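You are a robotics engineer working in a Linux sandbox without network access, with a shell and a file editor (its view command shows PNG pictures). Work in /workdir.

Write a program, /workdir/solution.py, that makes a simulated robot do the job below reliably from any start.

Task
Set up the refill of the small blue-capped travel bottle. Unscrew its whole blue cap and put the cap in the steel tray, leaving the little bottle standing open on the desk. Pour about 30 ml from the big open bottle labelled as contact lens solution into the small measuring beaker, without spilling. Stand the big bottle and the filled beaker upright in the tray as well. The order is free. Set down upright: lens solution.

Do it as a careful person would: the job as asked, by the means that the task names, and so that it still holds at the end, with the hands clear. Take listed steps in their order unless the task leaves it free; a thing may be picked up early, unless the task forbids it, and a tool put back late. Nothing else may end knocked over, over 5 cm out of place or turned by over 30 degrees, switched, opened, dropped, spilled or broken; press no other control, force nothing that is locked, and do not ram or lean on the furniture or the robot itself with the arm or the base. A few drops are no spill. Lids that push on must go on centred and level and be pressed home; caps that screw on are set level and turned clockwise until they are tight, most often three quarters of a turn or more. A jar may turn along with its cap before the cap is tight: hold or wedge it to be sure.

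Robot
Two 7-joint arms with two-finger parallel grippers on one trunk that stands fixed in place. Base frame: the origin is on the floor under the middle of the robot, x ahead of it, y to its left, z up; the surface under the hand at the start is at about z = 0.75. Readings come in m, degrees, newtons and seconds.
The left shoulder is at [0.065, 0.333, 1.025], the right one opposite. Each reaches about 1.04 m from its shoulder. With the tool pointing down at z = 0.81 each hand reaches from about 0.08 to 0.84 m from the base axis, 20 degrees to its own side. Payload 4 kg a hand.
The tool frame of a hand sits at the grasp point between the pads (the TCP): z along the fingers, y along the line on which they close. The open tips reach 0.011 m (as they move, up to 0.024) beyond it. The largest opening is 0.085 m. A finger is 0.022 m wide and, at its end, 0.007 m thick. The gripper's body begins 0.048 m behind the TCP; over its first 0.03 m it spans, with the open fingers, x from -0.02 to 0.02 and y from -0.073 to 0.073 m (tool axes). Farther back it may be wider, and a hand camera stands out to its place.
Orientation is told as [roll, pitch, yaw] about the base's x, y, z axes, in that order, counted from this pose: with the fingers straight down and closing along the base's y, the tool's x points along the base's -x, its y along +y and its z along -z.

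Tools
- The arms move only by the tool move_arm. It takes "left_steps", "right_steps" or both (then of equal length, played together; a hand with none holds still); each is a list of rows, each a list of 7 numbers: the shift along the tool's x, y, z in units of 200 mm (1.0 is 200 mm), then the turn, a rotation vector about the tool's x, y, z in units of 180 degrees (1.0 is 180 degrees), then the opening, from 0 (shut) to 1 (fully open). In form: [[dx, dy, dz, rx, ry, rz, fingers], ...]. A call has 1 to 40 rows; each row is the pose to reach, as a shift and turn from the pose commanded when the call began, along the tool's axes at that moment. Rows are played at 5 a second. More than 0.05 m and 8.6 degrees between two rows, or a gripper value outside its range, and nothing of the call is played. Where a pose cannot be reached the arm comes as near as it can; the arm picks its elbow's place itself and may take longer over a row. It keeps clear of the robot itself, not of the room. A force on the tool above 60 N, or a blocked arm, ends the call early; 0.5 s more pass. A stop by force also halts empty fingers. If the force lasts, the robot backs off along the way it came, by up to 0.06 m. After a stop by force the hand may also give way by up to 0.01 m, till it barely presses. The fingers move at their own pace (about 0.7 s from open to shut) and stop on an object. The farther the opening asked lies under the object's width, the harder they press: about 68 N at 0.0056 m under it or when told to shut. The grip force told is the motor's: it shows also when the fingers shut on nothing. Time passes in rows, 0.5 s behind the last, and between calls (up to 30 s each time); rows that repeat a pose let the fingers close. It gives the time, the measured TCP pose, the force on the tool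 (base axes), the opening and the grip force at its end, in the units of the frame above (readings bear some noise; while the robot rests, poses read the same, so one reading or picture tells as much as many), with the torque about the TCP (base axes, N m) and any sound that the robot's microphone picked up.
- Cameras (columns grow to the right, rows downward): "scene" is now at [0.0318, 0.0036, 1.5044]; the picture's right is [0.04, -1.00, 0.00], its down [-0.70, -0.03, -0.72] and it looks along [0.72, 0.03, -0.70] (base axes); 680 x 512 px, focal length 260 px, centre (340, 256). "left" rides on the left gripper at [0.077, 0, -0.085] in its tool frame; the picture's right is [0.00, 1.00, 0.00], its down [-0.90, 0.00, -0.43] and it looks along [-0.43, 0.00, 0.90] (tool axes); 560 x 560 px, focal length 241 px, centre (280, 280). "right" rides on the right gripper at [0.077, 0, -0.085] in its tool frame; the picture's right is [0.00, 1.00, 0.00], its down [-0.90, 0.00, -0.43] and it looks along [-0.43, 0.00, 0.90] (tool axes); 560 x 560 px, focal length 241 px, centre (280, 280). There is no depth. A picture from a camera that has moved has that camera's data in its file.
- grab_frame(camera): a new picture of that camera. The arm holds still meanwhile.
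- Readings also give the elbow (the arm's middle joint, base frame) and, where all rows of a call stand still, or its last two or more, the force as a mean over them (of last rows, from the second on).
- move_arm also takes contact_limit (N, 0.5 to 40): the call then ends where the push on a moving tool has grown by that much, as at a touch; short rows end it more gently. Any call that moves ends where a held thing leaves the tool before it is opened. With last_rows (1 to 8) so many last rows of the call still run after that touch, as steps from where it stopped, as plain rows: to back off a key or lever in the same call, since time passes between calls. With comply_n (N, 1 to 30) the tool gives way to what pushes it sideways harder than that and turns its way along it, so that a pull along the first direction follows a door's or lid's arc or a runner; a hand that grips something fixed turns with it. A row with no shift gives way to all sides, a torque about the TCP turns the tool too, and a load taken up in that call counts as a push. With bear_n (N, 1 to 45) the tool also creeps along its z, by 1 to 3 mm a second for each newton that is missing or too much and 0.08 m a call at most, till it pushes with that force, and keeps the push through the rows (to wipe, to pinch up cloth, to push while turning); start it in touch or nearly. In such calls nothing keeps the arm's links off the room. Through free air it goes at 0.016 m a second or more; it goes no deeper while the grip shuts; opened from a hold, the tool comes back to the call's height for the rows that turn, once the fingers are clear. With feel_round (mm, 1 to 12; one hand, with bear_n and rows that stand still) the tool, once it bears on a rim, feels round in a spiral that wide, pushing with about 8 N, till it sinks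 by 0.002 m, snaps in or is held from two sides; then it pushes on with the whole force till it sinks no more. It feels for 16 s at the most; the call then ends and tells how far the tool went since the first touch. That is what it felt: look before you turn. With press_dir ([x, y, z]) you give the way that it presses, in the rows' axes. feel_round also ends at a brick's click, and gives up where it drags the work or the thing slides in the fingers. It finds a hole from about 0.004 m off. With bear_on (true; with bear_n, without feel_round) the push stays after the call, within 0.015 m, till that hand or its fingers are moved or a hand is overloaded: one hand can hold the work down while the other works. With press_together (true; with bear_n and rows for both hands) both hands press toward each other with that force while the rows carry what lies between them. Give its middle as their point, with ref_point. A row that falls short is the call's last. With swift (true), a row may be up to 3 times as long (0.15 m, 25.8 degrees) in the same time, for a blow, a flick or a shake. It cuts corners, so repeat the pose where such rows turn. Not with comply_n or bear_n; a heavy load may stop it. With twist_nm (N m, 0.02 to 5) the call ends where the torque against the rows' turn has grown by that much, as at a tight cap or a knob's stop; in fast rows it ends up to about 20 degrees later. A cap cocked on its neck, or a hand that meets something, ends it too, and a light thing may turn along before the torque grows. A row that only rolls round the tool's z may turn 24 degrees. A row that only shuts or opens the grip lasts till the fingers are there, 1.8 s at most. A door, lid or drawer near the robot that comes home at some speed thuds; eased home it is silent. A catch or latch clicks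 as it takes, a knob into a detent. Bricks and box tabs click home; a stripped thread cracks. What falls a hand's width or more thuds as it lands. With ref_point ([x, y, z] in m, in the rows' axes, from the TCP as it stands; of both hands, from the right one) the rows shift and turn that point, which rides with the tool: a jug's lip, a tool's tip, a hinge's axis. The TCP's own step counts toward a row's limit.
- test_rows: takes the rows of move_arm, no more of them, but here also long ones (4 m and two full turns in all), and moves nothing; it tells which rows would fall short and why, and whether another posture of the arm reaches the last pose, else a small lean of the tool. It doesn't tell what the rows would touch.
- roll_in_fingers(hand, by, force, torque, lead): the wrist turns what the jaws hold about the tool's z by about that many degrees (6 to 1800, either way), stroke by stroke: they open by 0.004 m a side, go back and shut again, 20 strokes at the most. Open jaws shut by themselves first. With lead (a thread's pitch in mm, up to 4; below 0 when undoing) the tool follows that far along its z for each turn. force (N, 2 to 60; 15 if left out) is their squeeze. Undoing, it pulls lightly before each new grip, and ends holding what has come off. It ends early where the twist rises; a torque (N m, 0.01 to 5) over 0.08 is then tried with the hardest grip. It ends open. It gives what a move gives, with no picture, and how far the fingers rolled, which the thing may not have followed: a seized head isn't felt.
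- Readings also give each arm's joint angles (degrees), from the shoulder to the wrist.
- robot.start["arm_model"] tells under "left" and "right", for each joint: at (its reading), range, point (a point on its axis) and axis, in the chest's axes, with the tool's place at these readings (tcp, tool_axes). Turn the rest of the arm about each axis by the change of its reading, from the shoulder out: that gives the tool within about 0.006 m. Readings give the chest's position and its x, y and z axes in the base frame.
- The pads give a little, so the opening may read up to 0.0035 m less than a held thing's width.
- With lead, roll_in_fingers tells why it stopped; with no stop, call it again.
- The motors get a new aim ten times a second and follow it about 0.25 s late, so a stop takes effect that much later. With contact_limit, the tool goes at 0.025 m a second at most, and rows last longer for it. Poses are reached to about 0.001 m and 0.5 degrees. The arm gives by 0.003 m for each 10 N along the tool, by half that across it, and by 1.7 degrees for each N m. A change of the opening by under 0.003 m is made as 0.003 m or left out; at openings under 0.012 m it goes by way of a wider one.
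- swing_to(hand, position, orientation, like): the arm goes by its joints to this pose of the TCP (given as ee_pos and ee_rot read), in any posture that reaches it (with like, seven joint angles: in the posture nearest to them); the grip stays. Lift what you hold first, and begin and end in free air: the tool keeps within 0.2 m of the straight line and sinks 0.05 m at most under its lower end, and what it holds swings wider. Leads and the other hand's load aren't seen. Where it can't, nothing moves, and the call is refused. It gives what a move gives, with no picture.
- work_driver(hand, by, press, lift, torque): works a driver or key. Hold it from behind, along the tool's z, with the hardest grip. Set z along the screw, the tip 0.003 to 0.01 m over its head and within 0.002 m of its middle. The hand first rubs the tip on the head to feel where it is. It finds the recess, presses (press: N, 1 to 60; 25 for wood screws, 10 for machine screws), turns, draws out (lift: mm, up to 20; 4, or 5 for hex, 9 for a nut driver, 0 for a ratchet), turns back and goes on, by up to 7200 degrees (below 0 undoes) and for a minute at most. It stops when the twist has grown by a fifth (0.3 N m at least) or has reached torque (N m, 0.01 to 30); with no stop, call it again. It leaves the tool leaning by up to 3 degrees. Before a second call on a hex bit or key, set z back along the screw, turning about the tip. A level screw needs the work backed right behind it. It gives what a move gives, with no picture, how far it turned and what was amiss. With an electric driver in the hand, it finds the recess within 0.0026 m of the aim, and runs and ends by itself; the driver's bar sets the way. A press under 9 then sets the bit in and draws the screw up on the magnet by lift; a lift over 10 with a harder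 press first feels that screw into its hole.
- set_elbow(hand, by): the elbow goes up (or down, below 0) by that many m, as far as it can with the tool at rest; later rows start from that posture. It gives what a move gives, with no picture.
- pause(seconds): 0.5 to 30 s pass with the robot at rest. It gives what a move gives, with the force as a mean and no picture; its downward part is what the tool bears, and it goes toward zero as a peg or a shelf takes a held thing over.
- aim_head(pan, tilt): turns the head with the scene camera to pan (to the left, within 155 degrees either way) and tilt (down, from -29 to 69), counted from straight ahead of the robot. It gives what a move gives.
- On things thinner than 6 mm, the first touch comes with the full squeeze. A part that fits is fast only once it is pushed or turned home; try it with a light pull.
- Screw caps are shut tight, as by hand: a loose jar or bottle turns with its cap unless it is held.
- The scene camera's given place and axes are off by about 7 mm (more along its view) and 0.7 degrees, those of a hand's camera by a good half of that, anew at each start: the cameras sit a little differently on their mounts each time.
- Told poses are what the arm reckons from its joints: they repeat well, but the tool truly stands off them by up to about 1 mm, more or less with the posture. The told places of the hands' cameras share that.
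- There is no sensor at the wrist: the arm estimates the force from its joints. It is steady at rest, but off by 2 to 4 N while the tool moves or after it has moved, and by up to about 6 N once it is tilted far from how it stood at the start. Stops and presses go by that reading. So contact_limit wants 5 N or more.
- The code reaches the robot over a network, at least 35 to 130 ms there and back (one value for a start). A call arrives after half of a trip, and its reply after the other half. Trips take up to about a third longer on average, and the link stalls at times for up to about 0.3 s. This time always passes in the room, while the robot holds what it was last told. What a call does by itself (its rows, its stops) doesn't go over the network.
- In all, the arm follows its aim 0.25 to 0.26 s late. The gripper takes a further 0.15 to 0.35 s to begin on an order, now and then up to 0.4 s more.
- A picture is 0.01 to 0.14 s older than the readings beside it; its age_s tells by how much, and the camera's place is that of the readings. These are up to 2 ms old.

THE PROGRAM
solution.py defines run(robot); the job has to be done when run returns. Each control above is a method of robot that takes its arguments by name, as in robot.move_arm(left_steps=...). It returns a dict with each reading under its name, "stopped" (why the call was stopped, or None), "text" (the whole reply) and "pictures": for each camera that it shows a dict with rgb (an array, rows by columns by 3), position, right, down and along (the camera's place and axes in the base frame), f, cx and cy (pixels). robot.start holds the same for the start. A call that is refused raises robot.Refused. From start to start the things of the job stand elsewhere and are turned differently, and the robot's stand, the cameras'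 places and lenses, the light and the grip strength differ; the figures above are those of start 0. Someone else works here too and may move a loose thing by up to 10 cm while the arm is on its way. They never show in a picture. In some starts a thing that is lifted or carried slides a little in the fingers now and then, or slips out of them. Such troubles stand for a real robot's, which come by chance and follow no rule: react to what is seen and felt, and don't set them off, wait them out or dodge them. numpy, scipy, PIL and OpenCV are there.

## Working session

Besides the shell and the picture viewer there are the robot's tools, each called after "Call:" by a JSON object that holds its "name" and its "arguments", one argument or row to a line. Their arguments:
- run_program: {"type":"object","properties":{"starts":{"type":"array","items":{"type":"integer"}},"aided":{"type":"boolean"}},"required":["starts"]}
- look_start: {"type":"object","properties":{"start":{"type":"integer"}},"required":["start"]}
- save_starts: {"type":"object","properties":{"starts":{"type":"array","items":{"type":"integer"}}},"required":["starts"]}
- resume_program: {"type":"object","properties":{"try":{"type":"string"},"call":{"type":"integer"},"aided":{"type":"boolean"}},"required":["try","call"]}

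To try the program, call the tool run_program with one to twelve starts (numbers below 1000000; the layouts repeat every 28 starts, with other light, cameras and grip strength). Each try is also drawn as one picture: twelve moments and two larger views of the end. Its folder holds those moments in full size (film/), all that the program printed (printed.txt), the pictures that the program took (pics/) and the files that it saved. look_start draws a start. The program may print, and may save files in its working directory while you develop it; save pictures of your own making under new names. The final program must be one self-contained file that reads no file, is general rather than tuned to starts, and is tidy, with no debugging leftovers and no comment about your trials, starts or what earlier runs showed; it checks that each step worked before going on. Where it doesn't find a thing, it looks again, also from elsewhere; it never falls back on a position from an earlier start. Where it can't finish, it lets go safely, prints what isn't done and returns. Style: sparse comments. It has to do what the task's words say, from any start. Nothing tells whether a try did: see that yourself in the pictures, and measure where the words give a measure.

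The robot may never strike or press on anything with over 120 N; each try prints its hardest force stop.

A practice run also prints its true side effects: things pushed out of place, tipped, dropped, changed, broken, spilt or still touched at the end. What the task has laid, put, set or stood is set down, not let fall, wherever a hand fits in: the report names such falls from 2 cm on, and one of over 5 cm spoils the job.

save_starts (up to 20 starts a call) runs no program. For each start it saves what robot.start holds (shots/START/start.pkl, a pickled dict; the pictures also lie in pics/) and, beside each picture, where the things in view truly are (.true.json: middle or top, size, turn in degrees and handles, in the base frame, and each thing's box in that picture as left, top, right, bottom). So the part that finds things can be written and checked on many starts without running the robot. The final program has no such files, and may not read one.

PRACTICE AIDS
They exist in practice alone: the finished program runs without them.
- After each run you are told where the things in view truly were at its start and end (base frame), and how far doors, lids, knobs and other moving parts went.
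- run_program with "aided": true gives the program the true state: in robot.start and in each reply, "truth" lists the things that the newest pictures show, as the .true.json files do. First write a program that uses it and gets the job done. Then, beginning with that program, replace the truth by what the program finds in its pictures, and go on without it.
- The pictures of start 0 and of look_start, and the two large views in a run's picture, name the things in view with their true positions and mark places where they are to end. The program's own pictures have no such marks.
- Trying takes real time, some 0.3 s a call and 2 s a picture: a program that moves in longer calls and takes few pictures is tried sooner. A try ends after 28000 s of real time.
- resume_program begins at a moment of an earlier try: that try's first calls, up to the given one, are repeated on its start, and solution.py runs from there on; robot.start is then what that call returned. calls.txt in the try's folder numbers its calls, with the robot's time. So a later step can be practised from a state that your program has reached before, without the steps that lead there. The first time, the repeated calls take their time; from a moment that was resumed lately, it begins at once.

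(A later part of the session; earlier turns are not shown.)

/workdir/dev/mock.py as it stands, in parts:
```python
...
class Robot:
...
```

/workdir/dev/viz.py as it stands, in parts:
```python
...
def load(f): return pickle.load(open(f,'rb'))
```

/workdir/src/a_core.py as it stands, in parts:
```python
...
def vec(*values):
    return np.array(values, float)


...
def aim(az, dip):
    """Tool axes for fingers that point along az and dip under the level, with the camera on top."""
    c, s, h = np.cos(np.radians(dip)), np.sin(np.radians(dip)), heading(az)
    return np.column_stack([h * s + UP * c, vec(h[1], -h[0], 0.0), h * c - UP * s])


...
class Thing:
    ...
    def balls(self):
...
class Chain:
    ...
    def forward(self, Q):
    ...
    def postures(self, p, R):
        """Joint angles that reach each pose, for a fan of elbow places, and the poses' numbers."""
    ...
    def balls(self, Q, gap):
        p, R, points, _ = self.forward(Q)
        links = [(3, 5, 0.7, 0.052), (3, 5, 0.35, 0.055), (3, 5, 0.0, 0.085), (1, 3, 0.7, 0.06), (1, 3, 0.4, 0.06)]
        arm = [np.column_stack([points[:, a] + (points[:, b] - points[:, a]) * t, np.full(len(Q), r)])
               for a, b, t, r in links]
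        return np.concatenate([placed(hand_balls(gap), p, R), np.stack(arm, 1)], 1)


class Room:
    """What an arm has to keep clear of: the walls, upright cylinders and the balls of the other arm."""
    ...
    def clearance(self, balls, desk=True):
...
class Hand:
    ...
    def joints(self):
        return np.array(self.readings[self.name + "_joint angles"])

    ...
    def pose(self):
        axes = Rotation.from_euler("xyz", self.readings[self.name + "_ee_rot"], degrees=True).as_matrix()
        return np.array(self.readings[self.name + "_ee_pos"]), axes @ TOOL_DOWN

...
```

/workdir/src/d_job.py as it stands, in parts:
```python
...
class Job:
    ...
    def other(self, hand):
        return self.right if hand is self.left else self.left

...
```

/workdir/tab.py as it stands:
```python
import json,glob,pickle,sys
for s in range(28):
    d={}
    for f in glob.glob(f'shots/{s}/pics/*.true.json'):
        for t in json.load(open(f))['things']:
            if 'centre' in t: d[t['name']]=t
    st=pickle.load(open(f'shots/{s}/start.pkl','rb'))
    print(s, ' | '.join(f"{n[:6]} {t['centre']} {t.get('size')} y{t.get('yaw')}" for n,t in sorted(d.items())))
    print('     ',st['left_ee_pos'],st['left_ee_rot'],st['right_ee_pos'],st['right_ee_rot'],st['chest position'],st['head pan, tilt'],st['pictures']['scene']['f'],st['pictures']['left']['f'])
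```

```bash
cd /workdir; cat dev/base0.py dev/viz.py dev/room.py dev/truths.py mont.py; cat dev/e5.py; python3 tab.py | head -40
```

```text
import numpy as np, cv2, pickle, time
from scipy.spatial.transform import Rotation as Rot
R0 = np.diag([-1.0, 1.0, -1.0])
UP = np.array([0, 0, 1.0])
def rpy2R(r): return Rot.from_euler('xyz', r, degrees=True).as_matrix() @ R0
def R2rpy(R): return Rot.from_matrix(R @ R0).as_euler('xyz', degrees=True)
def rotv(axis, deg): return Rot.from_rotvec(np.asarray(axis, float) * np.radians(deg)).as_matrix()
def aim(az, dip, roll=0):
    a, d = np.radians(az), np.radians(dip)
    z = np.array([np.cos(a) * np.cos(d), np.sin(a) * np.cos(d), -np.sin(d)])
    x = np.array([np.cos(a) * np.sin(d), np.sin(a) * np.sin(d), np.cos(d)])
    return np.c_[x, np.cross(z, x), z] @ rotv([0, 0, 1], roll)
CAM = np.array([0.077, 0, -0.085])
CAMTILT = 25.5
def look_pose(target, az, dip, dist):
    "tool pose whose camera looks at target along (az,dip)"
    R = aim(az, dip - CAMTILT)
    c = np.asarray(target) - aim(az, dip)[:, 2] * dist
    return c - R @ CAM, R
class Kin:
    def __init__(s, m, chest):
        s.q0 = np.array(m['at']); s.rng = np.array(m['range'])
        s.P = np.array(m['point']) + chest; s.A = np.array(m['axis']); s.A /= np.linalg.norm(s.A, axis=1)[:, None]
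        s.p0 = np.array(m['tcp']) + chest; s.R0 = np.array(m['tool_axes']).T
    def fk(s, q):
        R = np.eye(3); t = np.zeros(3); P = []; A = []
        for i in range(7):
            P.append(R @ s.P[i] + t); A.append(R @ s.A[i])
            Ri = rotv(s.A[i], q[i] - s.q0[i])
            t = t + R @ (s.P[i] - Ri @ s.P[i]); R = R @ Ri
        return R @ s.p0 + t, R @ s.R0, np.array(P), np.array(A)
class Bot:
    def __init__(s, robot):
        s.r = robot; s.s = dict(robot.start); s.grip = {h: min(1.0, s.s[h + '_finger_gap'] / 0.085) for h in ('left', 'right')}
        s.n = 0
    def upd(s, rep):
        s.s.update({k: v for k, v in rep.items()}); return rep
    def pose(s, h): return np.array(s.s[h + '_ee_pos']), rpy2R(s.s[h + '_ee_rot'])
    def rows(s, h, way, step=0.03, turn=7.0, grip=None):
        p0, Ra = s.pose(h); p, R = p0, Ra; out = []
        g = s.grip[h] if grip is None else grip
        for p1, R1 in way:
            rv = Rot.from_matrix(R.T @ R1).as_rotvec()
            n = max(1, int(np.ceil(max(np.linalg.norm(p1 - p) / step, np.degrees(np.linalg.norm(rv)) / turn))))
            for k in range(1, n + 1):
                out.append((p + (p1 - p) * k / n, R @ Rot.from_rotvec(rv * k / n).as_matrix()))
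            p, R = np.array(p1, float), R1
        return out, g
    def go(s, h, way, step=0.03, turn=7.0, grip=None, hold=0, **kw):
        pts, g = s.rows(h, way, step, turn, grip); s.grip[h] = g
        pts += [pts[-1]] * hold
        p0, Ra = s.pose(h)
        while pts:
            ch = []
            while pts and len(ch) < 40 and Rot.from_matrix(Ra.T @ pts[0][1]).magnitude() < 2.9: ch.append(pts.pop(0))
            rows = [[*(Ra.T @ (p - p0) / 0.2), *(Rot.from_matrix(Ra.T @ R).as_rotvec() / np.pi), g] for p, R in ch]
            rep = s.upd(s.r.move_arm(**{h + '_steps': [[float(v) for v in r] for r in rows]}, **kw))
            if rep['stopped']: print('STOP', rep['stopped']); return rep
            p0, Ra = ch[-1]
        return rep
    def fingers(s, h, g, n=5): return s.go(h, [s.pose(h)], grip=g, hold=n)
    def pic(s, cam, name=None):
        rep = s.r.grab_frame(camera=cam); p = rep['pictures'][cam]
        if name:
            cv2.imwrite(name + '.png', p['rgb'][..., ::-1]); pickle.dump(dict(p, truth=rep.get('truth'), state={k: v for k, v in s.s.items() if k not in ('pictures', 'arm_model')}), open(name + '.pkl', 'wb'))
        return p
    def show(s, h, tag=''):
        print(tag, h, s.s['time_s'], s.s[h + '_ee_pos'], s.s[h + '_ee_rot'], 'q', s.s[h + '_joint angles'], 'el', s.s[h + '_elbow'], 'F', s.s[h + '_wrist_force'], 'gap', s.s[h + '_finger_gap'], s.s[h + '_finger_force'])
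    def flip(s, h, az=0):
        p, R = s.pose(h); q7 = s.s[h + '_joint angles'][6]
        sg = -1 if h == 'left' else 1
        return s.go(h, [(p, rotv(UP, sg * a) @ R) for a in (60, 120, 180)], turn=8.4)
def thing(truth, name):
    ts = truth['things'] if isinstance(truth, dict) else truth
    return [t for t in ts if t['name'].startswith(name) and 'centre' in t][0]
import numpy as np, cv2, pickle
def proj(p,X):
    D=np.asarray(X)-p['position']; w=D@p['along']
    return np.stack([p['cx']+p['f']*(D@p['right'])/w, p['cy']+p['f']*(D@p['down'])/w],-1)
def upright(p,c,half,z0,z1,res):
    "resample on the vertical plane through c that faces the camera"
    d=np.array([c[0],c[1],0])-p['position']*[1,1,0]; d/=np.linalg.norm(d); s=np.array([d[1],-d[0],0])
    a=np.arange(-half,half,res); z=np.arange(z1,z0,-res)
    X=np.array([c[0],c[1],0])+a[None,:,None]*s+z[:,None,None]*np.array([0,0,1.])
    uv=proj(p,X).astype('f4')-0.5
    im=cv2.remap(p['rgb'],uv[...,0],uv[...,1],cv2.INTER_CUBIC)[...,::-1].copy()
    for zz in np.arange(np.ceil(z0*100)/100,z1,0.01):
        y=int((z1-zz)/res); cv2.line(im,(0,y),(12,y),(0,255,0),1); cv2.putText(im,'%.0f'%((zz-0.75)*1000),(14,y+4),0,0.35,(0,255,0),1)
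    for aa in np.arange(-0.05,0.051,0.01):
        x=int((aa+half)/res); cv2.line(im,(x,0),(x,10),(0,255,0),1)
    return im
def load(f): return pickle.load(open(f,'rb'))
exec(open('/workdir/dev/base0.py').read())
import json,glob
def ortho(p,x0,x1,y0,y1,res,z=0.75):
    xs=np.arange(x1,x0,-res); ys=np.arange(y1,y0,-res)
    X,Y=np.meshgrid(xs,ys,indexing='ij'); D=np.stack([X,Y,np.full_like(X,z)],-1)-p['position']
    w=D@p['along']; u=p['cx']+p['f']*(D@p['right'])/w; v=p['cy']+p['f']*(D@p['down'])/w
    u[w<0]=-9
    return cv2.remap(p['rgb'],u.astype('f4')-0.5,v.astype('f4')-0.5,cv2.INTER_LINEAR)
if __name__=='__main__':
    ims=[]
    for s in range(28):
        st=pickle.load(open(f'/workdir/shots/{s}/start.pkl','rb'))
        o=ortho(st['pictures']['scene'],0.2,1.25,-0.95,0.95,0.004)[...,::-1].copy()
        for y in (-0.5,-0.6,-0.7,-0.8): cv2.line(o,(int((0.95-y)/0.004),200),(int((0.95-y)/0.004),260),(0,255,0),1)
        for x in (0.3,0.4,1.0,1.1): cv2.line(o,(200,int((1.25-x)/0.004)),(260,int((1.25-x)/0.004)),(0,255,0),1)
        cv2.putText(o,str(s),(3,14),0,0.5,(0,255,255),1); ims.append(o)
    cv2.imwrite('/workdir/v/a.png',np.vstack([np.hstack(ims[i:i+4]) for i in range(0,28,4)]))
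import json,glob
def layout(s):
    d={}
    for f in glob.glob(f'/workdir/shots/{s}/pics/*.true.json'):
        for t in json.load(open(f))['things']:
            if 'centre' in t: d[t['name']]=t
    return d
import sys,cv2,numpy as np
def mont(files,cols,out,scale=1.0,crop=None):
    ims=[]
    for f in files:
        im=cv2.imread(f)
        if crop: im=im[crop[1]:crop[3],crop[0]:crop[2]]
        im=cv2.resize(im,None,fx=scale,fy=scale,interpolation=cv2.INTER_CUBIC if scale>1 else cv2.INTER_AREA)
        cv2.putText(im,f[-28:],(3,14),0,0.45,(0,255,255),1)
        ims.append(im)
    h=max(i.shape[0] for i in ims);w=max(i.shape[1] for i in ims)
    rows=(len(ims)+cols-1)//cols
    M=np.zeros((rows*h,cols*w,3),np.uint8)
    for k,i in enumerate(ims): M[k//cols*h:k//cols*h+i.shape[0],k%cols*w:k%cols*w+i.shape[1]]=i
    cv2.imwrite(out,M)
if __name__=='__main__':
    mont(sys.argv[4:],int(sys.argv[2]),sys.argv[1],float(sys.argv[3]))
def run(robot):
    b = Bot(robot); b.grip = {'left': 0.022 / 0.085, 'right': 0.045 / 0.085}
    p, R = b.pose('right')
    b.go('right', [(V(0.621, 0.0803, 0.887), R)], grip=0.032 / 0.085, hold=3)
    b.fingers('left', 0.0); b.show('left')
    def tr(cam='left'):
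        for t in robot.grab_frame(camera=cam)['truth']:
            if t['name'][:4] in ('blue', 'bott'): print('   ', t['name'], t['centre'], t.get('yaw'), t.get('tilt'), t.get('now'))
    for k in range(8):
        rep = b.upd(robot.roll_in_fingers(hand='right', by=-180, force=25, torque=1.5, lead=-3))
        print(k, rep['stopped'], {a: v for a, v in rep.items() if a not in robot.start and a not in ('truth', 'pictures')}); b.show('right'); b.show('left'); tr(); b.pic('left', 'u%d' % k)
        if rep['right_finger_force'] > 3: print(rep['text']); break
    p, R = b.pose('right'); b.grip['right'] = (b.s['right_finger_gap'] - 0.003) / 0.085
    b.go('right', [(p + [0, 0, 0.04], R)], step=0.005, contact_limit=8); b.show('right'); tr(); b.pic('left', 'off'); b.pic('right', 'offr')
0 blue-c [0.829, 0.208, 0.79] [0.028, 0.028, 0.08] y-80.0 | lens s [0.571, -0.085, 0.856] [0.082, 0.043, 0.212] y100.0 | measur [0.77, 0.393, 0.781] [0.05, 0.05, 0.062] y45.0 | steel  [0.47, 0.112, 0.759] [0.27, 0.17, 0.018] y-90.0
      [0.4233, 0.3417, 1.132] [0.0, -0.1, 0.0] [0.4531, -0.0795, 1.0981] [0.1, 0.0, 0.0] [-0.0, -0.0002, 1.0248] [2.3, 44.1] 259.8 241.3
1 blue-c [0.879, 0.154, 0.79] [0.028, 0.028, 0.08] y-80.0 | lens s [0.741, -0.214, 0.856] [0.082, 0.043, 0.212] y-1.0 | measur [0.861, 0.011, 0.781] [0.05, 0.05, 0.062] y39.0 | steel  [0.52, 0.058, 0.759] [0.27, 0.17, 0.018] y-90.0
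      [0.4161, 0.1954, 1.1152] [0.0, 0.0, 0.0] [0.4449, -0.1148, 1.1162] [0.1, 0.1, 0.0] [0.0001, 0.0001, 1.0248] [-7.3, 49.2] 277.4 241.3
2 blue-c [0.839, 0.045, 0.79] [0.028, 0.028, 0.08] y-80.0 | lens s [0.667, -0.009, 0.856] [0.082, 0.043, 0.212] y-85.0 | measur [0.767, 0.003, 0.781] [0.05, 0.05, 0.062] y61.0 | steel  [0.48, -0.05, 0.759] [0.27, 0.17, 0.018] y-90.0
      [0.4041, 0.2192, 1.1004] [0.0, 0.0, 0.0] [0.417, -0.1943, 1.0946] [0.1, -0.1, 0.0] [-0.0001, -0.0, 1.0247] [15.6, 46.8] 329.0 241.3
3 blue-c [0.879, 0.148, 0.79] [0.028, 0.028, 0.08] y-80.0 | lens s [0.632, -0.23, 0.856] [0.082, 0.043, 0.212] y43.0 | measur [0.812, 0.03, 0.781] [0.05, 0.05, 0.062] y61.0 | steel  [0.52, 0.052, 0.759] [0.27, 0.17, 0.018] y-90.0
      [0.4656, 0.2817, 1.0787] [0.0, -0.1, 0.0] [0.4368, -0.1436, 1.1089] [0.0, 0.0, 0.0] [-0.0001, 0.0, 1.0248] [-18.4, 51.5] 332.9 241.3
4 blue-c [0.929, 0.175, 0.79] [0.028, 0.028, 0.08] y-80.0 | lens s [0.671, 0.259, 0.856] [0.082, 0.043, 0.212] y172.0 | measur [0.843, 0.194, 0.781] [0.05, 0.05, 0.062] y97.0 | steel  [0.57, 0.079, 0.759] [0.27, 0.17, 0.018] y-90.0
      [0.3917, 0.2403, 1.1164] [0.0, 0.0, 0.0] [0.4512, -0.0883, 1.0899] [0.0, 0.0, 0.0] [-0.0, 0.0001, 1.0247] [20.7, 50.7] 297.8 241.3
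5 blue-c [0.829, -0.005, 0.79] [0.028, 0.028, 0.08] y-80.0 | lens s [0.79, -0.204, 0.856] [0.082, 0.043, 0.212] y-151.0 | measur [0.774, -0.069, 0.781] [0.05, 0.05, 0.062] y128.0 | screw  [0.709, -0.167, 0.767] [0.031, 0.031, 0.216] y-9.0 | steel  [0.47, -0.1, 0.759] [0.27, 0.17, 0.018] y-90.0
      [0.4275, 0.1692, 1.0969] [-0.1, 0.1, 0.1] [0.4669, -0.2773, 1.0892] [0.1, 0.2, 0.0] [-0.0, -0.0001, 1.0247] [0.1, 45.8] 329.3 241.3
6 blue-c [0.829, 0.116, 0.79] [0.028, 0.028, 0.08] y-80.0 | lens s [0.791, -0.06, 0.856] [0.082, 0.043, 0.212] y-59.0 | measur [0.647, 0.324, 0.781] [0.05, 0.05, 0.062] y89.0 | steel  [0.47, 0.02, 0.759] [0.27, 0.17, 0.018] y-90.0
      [0.4422, 0.3153, 1.1154] [0.1, 0.0, 0.0] [0.4548, -0.065, 1.1137] [0.1, 0.0, -0.1] [0.0001, -0.0001, 1.0247] [5.2, 48.5] 320.3 241.3
7 blue-c [0.829, 0.128, 0.79] [0.028, 0.028, 0.08] y-80.0 | funnel [0.65, 0.479, 0.781] [0.072, 0.057, 0.063] y-50.0 | lens s [0.692, -0.119, 0.856] [0.082, 0.043, 0.212] y-71.0 | measur [0.632, 0.179, 0.781] [0.05, 0.05, 0.062] y-32.0 | steel  [0.47, 0.033, 0.759] [0.27, 0.17, 0.018] y-90.0
      [0.4687, 0.2758, 1.0721] [0.0, 0.0, 0.0] [0.3683, -0.0798, 1.1344] [0.0, 0.0, -0.2] [-0.0001, -0.0002, 1.0249] [-8.4, 45.3] 280.5 241.3
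8 blue-c [0.831, -0.005, 0.79] [0.028, 0.028, 0.08] y-80.0 | lens s [0.717, -0.248, 0.856] [0.082, 0.043, 0.212] y131.0 | measur [0.596, 0.127, 0.781] [0.05, 0.05, 0.062] y80.0 | steel  [0.472, -0.1, 0.759] [0.27, 0.17, 0.018] y-90.0
      [0.4431, 0.1213, 1.123] [0.1, 0.0, 0.1] [0.4817, -0.2516, 1.0491] [0.1, -0.1, 0.0] [-0.0001, -0.0001, 1.0247] [-6.9, 56.0] 261.5 241.3
9 blue-c [0.829, 0.129, 0.79] [0.028, 0.028, 0.08] y-80.0 | funnel [0.65, 0.479, 0.781] [0.072, 0.057, 0.063] y-50.0 | lens c [0.5, 0.72, 0.777] [0.039, 0.039, 0.044] y-90.0 | lens s [0.6, -0.184, 0.856] [0.082, 0.043, 0.212] y-34.0 | measur [0.556, 0.275, 0.781] [0.05, 0.05, 0.062] y52.0 | steel  [0.47, 0.033, 0.759] [0.27, 0.17, 0.018] y-90.0 | white- [0.5, 0.72, 0.773] [0.032, 0.032, 0.046] y-90.0
      [0.514, 0.3863, 1.0641] [0.0, 0.1, -0.1] [0.4478, -0.106, 1.0711] [0.0, -0.1, -0.1] [0.0001, 0.0, 1.0246] [-12.2, 56.7] 275.5 241.3
10 blue-c [0.929, 0.004, 0.79] [0.028, 0.028, 0.08] y-80.0 | lens s [0.914, -0.236, 0.856] [0.082, 0.043, 0.212] y1.0 | measur [0.538, 0.153, 0.781] [0.05, 0.05, 0.062] y142.0 | steel  [0.57, -0.092, 0.759] [0.27, 0.17, 0.018] y-90.0
      [0.3517, 0.1331, 1.153] [0.0, 0.0, 0.0] [0.4281, -0.1676, 1.1515] [0.0, -0.1, 0.0] [-0.0001, 0.0, 1.0247] [4.2, 41.2] 308.0 241.3
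11 blue-c [0.879, -0.081, 0.79] [0.028, 0.028, 0.08] y-80.0 | lens s [0.82, -0.021, 0.856] [0.082, 0.043, 0.212] y102.0 | measur [0.792, -0.24, 0.781] [0.05, 0.05, 0.062] y-50.0 | screw  [0.745, -0.261, 0.767] [0.031, 0.031, 0.216] y-18.0 | steel  [0.52, -0.177, 0.759] [0.27, 0.17, 0.018] y-90.0
      [0.4524, 0.0838, 1.0773] [0.0, -0.1, 0.0] [0.4418, -0.3155, 1.0464] [0.0, 0.1, 0.0] [0.0, 0.0002, 1.0249] [-23.5, 47.1] 293.0 241.3
12 blue-c [0.852, 0.045, 0.79] [0.028, 0.028, 0.08] y-80.0 | lens s [0.751, -0.033, 0.856] [0.082, 0.043, 0.212] y55.0 | measur [0.557, 0.253, 0.781] [0.05, 0.05, 0.062] y130.0 | steel  [0.493, -0.05, 0.759] [0.27, 0.17, 0.018] y-90.0
      [0.4197, 0.1866, 1.0751] [0.0, 0.0, 0.0] [0.4379, -0.1397, 1.1195] [0.1, 0.0, 0.0] [0.0001, 0.0, 1.0246] [12.6, 50.6] 350.9 241.3
13 blue-c [0.929, 0.148, 0.79] [0.028, 0.028, 0.08] y-80.0 | lens s [0.878, -0.077, 0.856] [0.082, 0.043, 0.212] y-97.0 | measur [0.802, 0.112, 0.781] [0.05, 0.05, 0.062] y82.0 | steel  [0.57, 0.053, 0.759] [0.27, 0.17, 0.018] y-90.0
      [0.4605, 0.2885, 1.0956] [0.1, -0.2, -0.1] [0.4416, -0.1285, 1.0561] [-0.1, 0.0, 0.1] [-0.0001, -0.0001, 1.0248] [-3.8, 43.4] 272.9 241.3
14 blue-c [0.944, 0.045, 0.79] [0.028, 0.028, 0.08] y-80.0 | lens s [0.94, -0.141, 0.856] [0.082, 0.043, 0.212] y103.0 | measur [0.798, -0.087, 0.781] [0.05, 0.05, 0.062] y84.0 | steel  [0.585, -0.05, 0.759] [0.27, 0.17, 0.018] y-90.0
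      [0.4407, 0.1313, 1.0816] [0.0, -0.1, 0.0] [0.4123, -0.204, 1.0838] [0.0, -0.1, 0.0] [0.0, 0.0, 1.0247] [-25.4, 38.5] 266.8 241.3
15 blue-c [0.879, 0.101, 0.79] [0.028, 0.028, 0.08] y-80.0 | lens s [0.798, 0.041, 0.856] [0.082, 0.043, 0.212] y12.0 | measur [0.805, -0.062, 0.781] [0.05, 0.05, 0.062] y155.0 | steel  [0.52, 0.006, 0.759] [0.27, 0.17, 0.018] y-90.0
      [0.4199, 0.1875, 1.1395] [0.0, 0.0, 0.0] [0.4288, -0.1664, 1.1004] [0.1, 0.1, 0.0] [-0.0, 0.0002, 1.0247] [5.5, 53.1] 304.3 241.3
16 blue-c [0.829, -0.062, 0.79] [0.028, 0.028, 0.08] y-80.0 | lens s [0.847, -0.33, 0.856] [0.082, 0.043, 0.212] y7.0 | measur [0.84, 0.047, 0.781] [0.05, 0.05, 0.062] y-165.0 | steel  [0.47, -0.157, 0.759] [0.27, 0.17, 0.018] y-90.0
      [0.3677, 0.0823, 1.1442] [0.0, -0.1, 0.0] [0.4093, -0.2096, 1.1149] [0.0, 0.0, -0.1] [0.0, 0.0, 1.0249] [-15.8, 43.8] 271.5 241.3
17 blue-c [0.879, 0.218, 0.79] [0.028, 0.028, 0.08] y-80.0 | lens s [0.936, 0.071, 0.856] [0.082, 0.043, 0.212] y-70.0 | measur [0.891, 0.302, 0.781] [0.05, 0.05, 0.062] y65.0 | steel  [0.52, 0.123, 0.759] [0.27, 0.17, 0.018] y-90.0
      [0.4574, 0.2928, 1.0829] [0.0, 0.0, -0.1] [0.3725, -0.0512, 1.0523] [0.0, -0.2, 0.0] [-0.0, -0.0001, 1.0247] [1.4, 51.1] 344.9 241.3
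18 blue-c [0.806, 0.095, 0.79] [0.028, 0.028, 0.08] y-80.0 | lens s [0.705, -0.106, 0.856] [0.082, 0.043, 0.212] y118.0 | measur [0.716, 0.32, 0.781] [0.05, 0.05, 0.062] y85.0 | steel  [0.447, 0.0, 0.759] [0.27, 0.17, 0.018] y-90.0
      [0.3823, 0.2564, 1.1433] [-0.1, -0.1, 0.0] [0.4357, -0.1464, 1.0765] [0.0, 0.0, 0.0] [-0.0003, 0.0, 1.025] [-7.9, 50.1] 262.2 241.3
19 blue-c [0.929, 0.056, 0.79] [0.028, 0.028, 0.08] y-80.0 | lens s [0.849, -0.227, 0.856] [0.082, 0.043, 0.212] y-14.0 | measur [0.688, 0.266, 0.781] [0.05, 0.05, 0.062] y-123.0 | screw  [0.657, 0.01, 0.77] [0.031, 0.031, 0.216] y-166.0 | steel  [0.57, -0.04, 0.759] [0.27, 0.17, 0.018] y-90.0
      [0.3997, 0.2273, 1.1216] [0.0, 0.0, -0.1] [0.4311, -0.1611, 1.1228] [0.1, -0.1, -0.1] [0.0, 0.0, 1.0247] [4.1, 45.0] 304.1 241.3Exception ignored on flushing sys.stdout:
BrokenPipeError: [Errno 32] Broken pipe
```

View /workdir/start0/pics/000_scene.png

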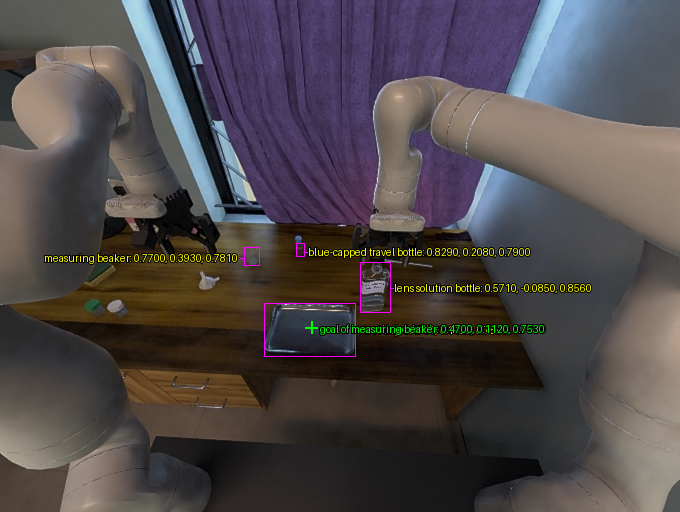

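```bash
cd /workdir; cat > dev/pk.py <<'EOF'
import sys; sys.argv=sys.argv[:1]
exec(open('/workdir/dev/mock.py').read().split("if __name__")[0])
for s in range(28):
    j=Job(Robot(s))
    room=lambda h: Room((-0.55,1.0),[(1.4,0,1.0,0.965)],j.other(h).balls())
    print(s,j.left.joints.round(),j.right.joints.round(),[round(float(room(h).clearance(h.chain.balls(h.joints[None],0.085))[0]),3) for h in (j.left,j.right)], j.right.pose[0], j.readings['right_elbow'])
print(j.left.chain.low,j.left.chain.high)
for h,side in ((j.left,1),(j.right,-1)):
    Q,_=h.chain.postures(vec(.47,.33*side,1.16)[None],aim(-25*side,40)[None])
    print(Q.round()); print(h.chain.forward(Q)[2][:,3])
EOF
OMP_NUM_THREADS=1 python3 dev/pk.py
```

```text
0 [  61.   18.   87.   85.  -18.   94. -156.] [ 20.  22. -20.  70.   8.  89. 141.] [0.021, 0.117] [ 0.453 -0.08   1.098] [0.2121, -0.2808, 1.414]
1 [ -9.  12. -38.  83.   8.  88. 152.] [ 12.  19. -25.  72.   8.  90. 144.] [0.144, 0.128] [ 0.445 -0.115  1.116] [0.195, -0.3059, 1.4221]
2 [  5.   7. -15.  89.   2.  84. 160.] [-24.  18. -62.  86.  16.  86. 143.] [0.115, 0.075] [ 0.417 -0.194  1.095] [0.1708, -0.3898, 1.4259]
3 [-27.  19. -47.  84.  14.  83. 160.] [  3.  18. -33.  77.  10.  88. 145.] [0.164, 0.135] [ 0.437 -0.144  1.109] [0.1841, -0.33, 1.427]
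4 [124. -21.  86.  91.  21.  91. 141.] [ 19.  22. -20.  73.   7.  87. 142.] [0.176, 0.118] [ 0.451 -0.088  1.09 ] [0.207, -0.2859, 1.4169]
5 [ -9.  17. -44.  82.  12.  86. 145.] [-30.  22. -56.  82.  18.  86. 156.] [0.149, 0.052] [ 0.467 -0.277  1.089] [0.1849, -0.4132, 1.418]
6 [-49.  33. -90.  82.  33.  97. 143.] [ 24.  24. -16.  65.   6.  92. 141.] [0.188, 0.107] [ 0.455 -0.065  1.114] [0.2139, -0.267, 1.4111]
7 [137. -46.  79.  87.  46. 100. 127.] [ 39.  11.  -0.  77.   0.  91. 141.] [0.163, 0.075] [ 0.368 -0.08   1.134] [0.128, -0.2819, 1.4369]
8 [ 11.  19. -26.  72.   8.  91. 144.] [-28.  27. -60.  84.  24.  82. 147.] [0.13, 0.039] [ 0.482 -0.252  1.049] [0.2231, -0.4261, 1.4012]
9 [  22.   24.   45.   79.  -17.   84. -157.] [ 13.  21. -25.  78.   9.  83. 142.] [0.117, 0.13] [ 0.448 -0.106  1.071] [0.205, -0.3029, 1.419]
10 [ 13.   6. -24.  81.   3.  93. 143.] [ -3.  16. -38.  72.   9.  95. 147.] [0.107, 0.123] [ 0.428 -0.168  1.151] [0.1678, -0.3421, 1.431]
11 [ 21.  22. -17.  74.   6.  84. 143.] [124. -36.  87.  96.  36.  87. 140.] [0.113, -0.057] [ 0.442 -0.316  1.046] [0.2059, -0.5222, 1.3701]
12 [ -9.  14. -39.  88.   9.  81. 149.] [  4.  18. -33.  75.  10.  90. 144.] [0.146, 0.137] [ 0.438 -0.14   1.119] [0.186, -0.3289, 1.426]
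13 [-39.  24. -68.  82.  23.  88. 152.] [  2.  21. -38.  83.  13.  80. 140.] [0.182, 0.133] [ 0.442 -0.129  1.056] [0.2091, -0.3321, 1.4189]
14 [  5.  19. -33.  80.  10.  84. 143.] [-27.  17. -63.  89.  16.  83. 144.] [0.141, 0.072] [ 0.412 -0.204  1.084] [0.1629, -0.393, 1.428]
15 [ -9.  13. -40.  77.   9.  92. 150.] [-10.  18. -48.  81.  13.  87. 143.] [0.145, 0.106] [ 0.429 -0.166  1.1  ] [0.1811, -0.359, 1.427]
16 [ 42.  11.   4.  76.  -1.  93. 142.] [-33.  20. -74.  84.  19.  90. 140.] [0.072, 0.05] [ 0.409 -0.21   1.115] [0.1709, -0.4149, 1.422]
17 [-42.  28. -75.  84.  27.  88. 148.] [ 33.  16. -11.  87.   3.  77. 135.] [0.192, 0.08] [ 0.372 -0.051  1.052] [0.1588, -0.2721, 1.4302]
18 [ -2.   3. -16.  86.   1.  91. 167.] [  0.  18. -36.  83.  11.  82. 144.] [0.11, 0.128] [ 0.436 -0.146  1.077] [0.1878, -0.3371, 1.426]
19 [-15.   8. -36.  86.   5.  88. 158.] [ -0.  16. -34.  77.   9.  90. 147.] [0.132, 0.128] [ 0.431 -0.161  1.123] [0.1699, -0.337, 1.431]
20 [116. -31.  82.  88.  31.  96. 147.] [ 44.  17.   0.  78.  -0.  85. 137.] [0.19, 0.057] [ 0.375 -0.029  1.091] [0.1521, -0.2501, 1.4269]
21 [-51.  30. -82.  93.  30.  83. 147.] [ 12.  21. -26.  80.   9.  81. 142.] [0.192, 0.133] [ 0.446 -0.11   1.063] [0.205, -0.306, 1.4191]
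22 [-10.  18. -48.  78.  13.  90. 144.] [125. -28.  92.  85.  28.  93. 148.] [0.151, -0.016] [ 0.446 -0.311  1.111] [0.182, -0.4809, 1.3981]
23 [ -2.  17. -36.  88.  10.  78. 146.] [ -0.  19. -37.  84.  11.  82. 143.] [0.145, 0.127] [ 0.436 -0.144  1.069] [0.193, -0.338, 1.4241]
24 [-24.   8. -47.  83.   6.  91. 158.] [ 16.  21. -24.  71.   8.  89. 142.] [0.14, 0.125] [ 0.45  -0.097  1.107] [0.206, -0.2961, 1.418]
25 [ -7.  19. -25.  82.   8.  81. 161.] [-22.  13. -51.  90.  10.  82. 150.] [0.15, 0.093] [ 0.409 -0.21   1.084] [0.1419, -0.3719, 1.4351]
26 [127. -45.  78.  96.  44.  94. 130.] [ 37.  12.  -4.  74.   1.  93. 140.] [0.166, 0.077] [ 0.369 -0.073  1.145] [0.1339, -0.2809, 1.436]
27 [  59.   18.   82.   84.  -18.   93. -158.] [ 23.  23. -15.  74.   6.  84. 142.] [0.023, 0.109] [ 0.454 -0.075  1.071] [0.2111, -0.2722, 1.4128]
[-175. -126. -175.    2. -175. -117. -175.] [175. 126. 175. 145. 175. 117. 175.]
[[  58.   37.  135.  117.  -74.  105.  101.]
 [  74.   27.  136.  117.  -69.   87.   96.]
 [-105.   39. -125.  115.   34.   40.   -4.]
 [ -92.   50. -130.  115.   54.   53.  -23.]
 [-109.  -25.  -51.  115.  -70.   84.   95.]
 [ -81.  -15.  -39.  115.  -62.   67.   87.]
 [ -26.  -12.    1.  116.  -50.   52.   76.]
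 [  28.  -18.   40.  117.  -28.   40.   55.]
 [  55.  -29.   50.  117.    4.   35.   24.]
 [  71.  -40.   50.  117.   34.   41.   -5.]
 [  85.  -50.   46.  117.   53.   54.  -24.]
 [  58.   38.  135.  117.  106. -105.  -79.]
 [  74.   27.  136.  117.  111.  -87.  -84.]
 [ -92.   50. -130.  115. -126.  -53.  157.]
 [-109.  -25.  -51.  115.  110.  -84.  -85.]
 [ -81.  -15.  -39.  115.  118.  -67.  -93.]
 [ -26.  -12.    1.  116.  130.  -52. -104.]
 [  28.  -18.   40.  117.  152.  -40. -125.]
 [  85.  -50.   46.  117. -127.  -54.  156.]]
[[ 0.212  0.119  1.356]
 [ 0.128  0.145  1.397]
 [-0.021  0.58   1.354]
 [ 0.035  0.647  1.301]
 [ 0.112  0.154  1.403]
 [ 0.035  0.217  1.429]
 [-0.019  0.297  1.437]
 [-0.05   0.397  1.425]
 [-0.05   0.498  1.395]
 [-0.018  0.586  1.35 ]
 [ 0.04   0.651  1.296]
 [ 0.212  0.119  1.356]
 [ 0.128  0.145  1.397]
 [ 0.035  0.647  1.301]
 [ 0.112  0.154  1.403]
 [ 0.035  0.217  1.429]
 [-0.019  0.297  1.437]
 [-0.05   0.397  1.425]
 [ 0.04   0.651  1.296]]
[[ -92.   50. -130.  115.   54.   53.  -23.]
 [-105.   39. -125.  115.   34.   40.   -4.]
 [  74.   27.  136.  117.  -69.   87.   96.]
 [  58.   37.  135.  117.  -74.  105.  101.]
 [  85.  -50.   46.  117.   53.   54.  -24.]
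 [  71.  -40.   50.  117.   34.   41.   -5.]
 [  55.  -29.   50.  117.    4.   35.   24.]
 [  28.  -18.   40.  117.  -28.   40.   55.]
 [ -26.  -12.    1.  116.  -50.   52.   76.]
 [ -81.  -15.  -39.  115.  -62.   67.   87.]
 [-109.  -25.  -51.  115.  -70.   84.   95.]
 [ -92.   50. -130.  115. -126.  -53.  157.]
 [  74.   27.  136.  117.  111.  -87.  -84.]
 [  58.   37.  135.  117.  106. -105.  -79.]
 [  85.  -50.   46.  117. -127.  -54.  156.]
 [  28.  -18.   40.  117.  152.  -40. -125.]
 [ -26.  -12.    1.  116.  130.  -52. -104.]
 [ -81.  -15.  -39.  115.  118.  -67.  -93.]
 [-109.  -25.  -51.  115.  110.  -84.  -85.]]
[[ 0.035 -0.647  1.301]
 [-0.021 -0.58   1.354]
 [ 0.129 -0.145  1.397]
 [ 0.212 -0.119  1.356]
 [ 0.041 -0.651  1.296]
 [-0.018 -0.586  1.35 ]
 [-0.05  -0.498  1.395]
 [-0.05  -0.397  1.425]
 [-0.019 -0.297  1.437]
 [ 0.035 -0.217  1.429]
 [ 0.112 -0.154  1.403]
 [ 0.035 -0.647  1.301]
 [ 0.129 -0.145  1.397]
 [ 0.212 -0.119  1.356]
 [ 0.04  -0.651  1.296]
 [-0.05  -0.397  1.425]
 [-0.019 -0.297  1.437]
 [ 0.035 -0.217  1.429]
 [ 0.112 -0.154  1.403]]
```

```bash
cd /workdir; df -h . | tail -1; python3 - <<'EOF'
import pickle
d=pickle.load(open('runs/005_start1/p92.pkl','rb')) if __import__('os').path.exists('runs/005_start1/p92.pkl') else None
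import glob; print(glob.glob('runs/005_start1/*.pkl'))
d=pickle.load(open('runs/005_start1/pend.pkl','rb'))
for t in d['truth']: print(t)
print({k:v for k,v in d.items() if k not in('rgb','truth','state')})
print(d['state'].keys())
EOF
cat runs/007_start1/calls.txt | tail -30; cat runs/007_start1/printed.txt | cut -c1-600 | tail -30; cat dev/e3.py
```

```text
/dev/vda        252G  1.6G   80G   2% /
['runs/005_start1/p84.pkl', 'runs/005_start1/p92.pkl', 'runs/005_start1/p80.pkl', 'runs/005_start1/send.pkl', 'runs/005_start1/p91.pkl', 'runs/005_start1/r80.pkl', 'runs/005_start1/p88.pkl', 'runs/005_start1/rend.pkl', 'runs/005_start1/pend.pkl', 'runs/005_start1/p93.pkl', 'runs/005_start1/p85.pkl']
{'name': 'blue-capped travel bottle', 'centre': [0.879, 0.154, 0.79], 'size': [0.028, 0.028, 0.08], 'yaw': -80.0, 'tilt': 0, 'foot_top_z': [0.75, 0.83]}
{'name': 'lens solution bottle', 'centre': [0.68, -0.067, 0.898], 'size': [0.082, 0.043, 0.212], 'yaw': 0.0, 'tilt': 20, 'foot_top_z': [0.791, 1.006]}
{'name': 'measuring beaker', 'centre': [0.68, 0.051, 0.833], 'size': [0.05, 0.05, 0.062], 'yaw': 5.0, 'tilt': 0, 'foot_top_z': [0.802, 0.864]}
{'name': 'steel tray', 'centre': [0.52, 0.058, 0.759], 'size': [0.27, 0.17, 0.018], 'yaw': -90.0, 'tilt': 0, 'foot_top_z': [0.75, 0.768]}
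{'name': 'pump head', 'centre': [0.73, -0.221, 0.764], 'moves': 'slides', 'axis': [0.14, -0.99, 0.01], 'now': -0.0, 'shut_open': [0.0, 0.013]}
{'name': 'screw pump', 'centre': [0.747, -0.354, 0.767], 'size': [0.031, 0.031, 0.216], 'yaw': -172.0, 'tilt': 91, 'foot_top_z': [0.744, 0.789]}
{'name': 'funnel', 'centre': [0.7, 0.479, 0.781], 'size': [0.072, 0.057, 0.063], 'yaw': -50.0, 'tilt': 180, 'foot_top_z': [0.75, 0.813]}
{'position': array([0.6574, 0.0896, 0.9544]), 'right': array([-8.658e-01, -5.003e-01,  3.000e-04]), 'down': array([-0.3862,  0.6682, -0.6359]), 'along': array([ 0.318 , -0.5507, -0.7717]), 'f': 241.3, 'cx': 280.0, 'cy': 280.0, 'age_s': 0.033}
dict_keys(['stopped', 'text', 'time_s', 'left_ee_pos', 'left_ee_rot', 'left_wrist_force', 'left_moment', 'left_finger_gap', 'left_finger_force', 'left_joint angles', 'left_elbow', 'right_ee_pos', 'right_ee_rot', 'right_wrist_force', 'right_moment', 'right_finger_gap', 'right_finger_force', 'right_joint angles', 'right_elbow', 'chest position', 'chest axes', 'head pan, tilt', 'taken', 'truth', 'left_mean force', 'right_mean force', "right joints allow a turn about the tool's z of"])
7 27.9 s move_arm
8 30.3 s move_arm
9 32.6 s move_arm
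10 32.7 s grab_frame
11 37.8 s move_arm
12 37.9 s grab_frame
13 41.2 s move_arm
14 41.3 s grab_frame
15 41.5 s grab_frame
16 44.8 s move_arm
17 44.9 s grab_frame
18 45.1 s grab_frame
19 45.2 s grab_frame
20 45.4 s test_rows
21 45.5 s test_rows
22 47.0 s move_arm
23 48.8 s move_arm
24 84.4 s roll_in_fingers
25 84.5 s grab_frame
26 84.7 s grab_frame
27 111.6 s roll_in_fingers
28 111.7 s grab_frame
29 111.8 s grab_frame
30 132.3 s roll_in_fingers
31 132.5 s grab_frame
32 132.6 s grab_frame
33 135.1 s move_arm
34 135.2 s grab_frame
35 135.4 s grab_frame
36 135.5 s grab_frame
    blue-capped travel bottle [0.622, 0.079, 0.845] -132.0 1 None
    blue flip lid [0.622, 0.077, 0.902] None None 0.1
    bottle cap [0.623, 0.078, 0.889] 130.0 6 None
time_s: 132.3
left_ee_pos: [0.6169, 0.0881, 0.8409]
left_ee_rot: [0.7, 69.1, 120.7]
left_wrist_force: [1.3, -1.2, -1.1]
left_moment: [-0.15, 0.08, 0.12]
left_finger_gap: 0.0277
left_finger_force: 51.5
left_joint angles: [-15.0, 58.7, -19.7, 111.6, 68.5, -49.3, -4.5]
left_elbow: [0.405, 0.4291, 1.2451]
right_ee_pos: [0.6247, 0.0767, 0.8981]
right_ee_rot: [0.6, 1.6, -32.5]
right_wrist_force: [0.3, 2.4, 0.1]
right_moment: [-0.36, 0.05, -0.06]
right_finger_gap: 0.0248
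right_finger_force: 51.7
right_joint angles: [32.1, 66.0, -16.2, 23.4, 13.1, 91.4, 109.1]
right_elbow: [0.3879, -0.131, 1.1981]
chest position: [0.0001, 0.0001, 1.0248]
chest axes: [[1.0, 0.0, 0.0], [0.0, 1.0, 0.0], [0.0, 0.0, 1.0]]
head pan, tilt: [-7.3, 49.2]
fingers rolled: -180.0
strokes: 3
stopped: it has come off its thread and is still held
 right 135.1 [0.6245, 0.0764, 0.9378] [0.6, 1.6, -32.5] q [33.4, 67.5, -15.8, 12.3, 13.1, 100.7, 110.4] el [0.3869, -0.121, 1.1879] F [0.0, 2.1, -2.5] gap 0.0248 22.9
    blue-capped travel bottle [0.622, 0.08, 0.845] -132.0 1 None
    blue flip lid [0.622, 0.077, 0.941] None None 0.0
    bottle cap [0.622, 0.078, 0.929] 130.0 6 None
def run(robot):
    b = Bot(robot); b.grip = {'left': 0.043 / 0.085, 'right': 0.036 / 0.085}
    p, R = b.pose('right'); pl, Rl = b.pose('left')
    lip = R.T @ V(0.004, 0.011, 0.112)
    rim = V(0.68, 0.05, 0.864)
    def at(th, up, back=0.008):
        Rt = rotv([-1, 0, 0], th) @ R
        return rim + [0, -back, up] - Rt @ lip, Rt
    def weigh(t=1.0):
        r = b.upd(robot.pause(seconds=t)); return r['left_mean force'], r['left_moment'], r['right_mean force']
    print(weigh()); print(weigh())
    b.go('right', [at(20, 0.13, 0.07), at(45, 0.09, 0.04), at(70, 0.04, 0.015), at(80, 0.025)], step=0.015, turn=3); b.show('right'); b.pic('left', 'p80'); b.pic('right', 'r80')
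    w0 = weigh(); print(w0); w0 = w0[0][2]
    for th in np.arange(82, 110, 1.0):
        rep = b.go('right', [at(th, 0.018)], hold=2)
        w = weigh(); w2 = weigh()
        ax = b.pose('right')[1] @ R.T @ UP
        print(th, '%.2f' % np.degrees(np.arccos(ax[2])), rep['time_s'], rep.get('left_mean force'), w[0], w2, '%.1f ml' % ((w0 - w2[0][2]) / 0.00981), [k for k in rep if 'sound' in k or 'hear' in k])
        if w0 - w2[0][2] > 0.02 or th % 4 == 0: b.pic('left', 'p%d' % th)
        if w0 - w2[0][2] > 0.4: break
    print(rep['text'])
    b.pic('right', 'rend'); b.pic('scene', 'send')
    b.go('right', [at(80, 0.025), at(70, 0.04, 0.015), at(45, 0.09, 0.04), at(20, 0.13, 0.07)], step=0.015, turn=3)
    print(weigh()); b.pic('left', 'pend')
```

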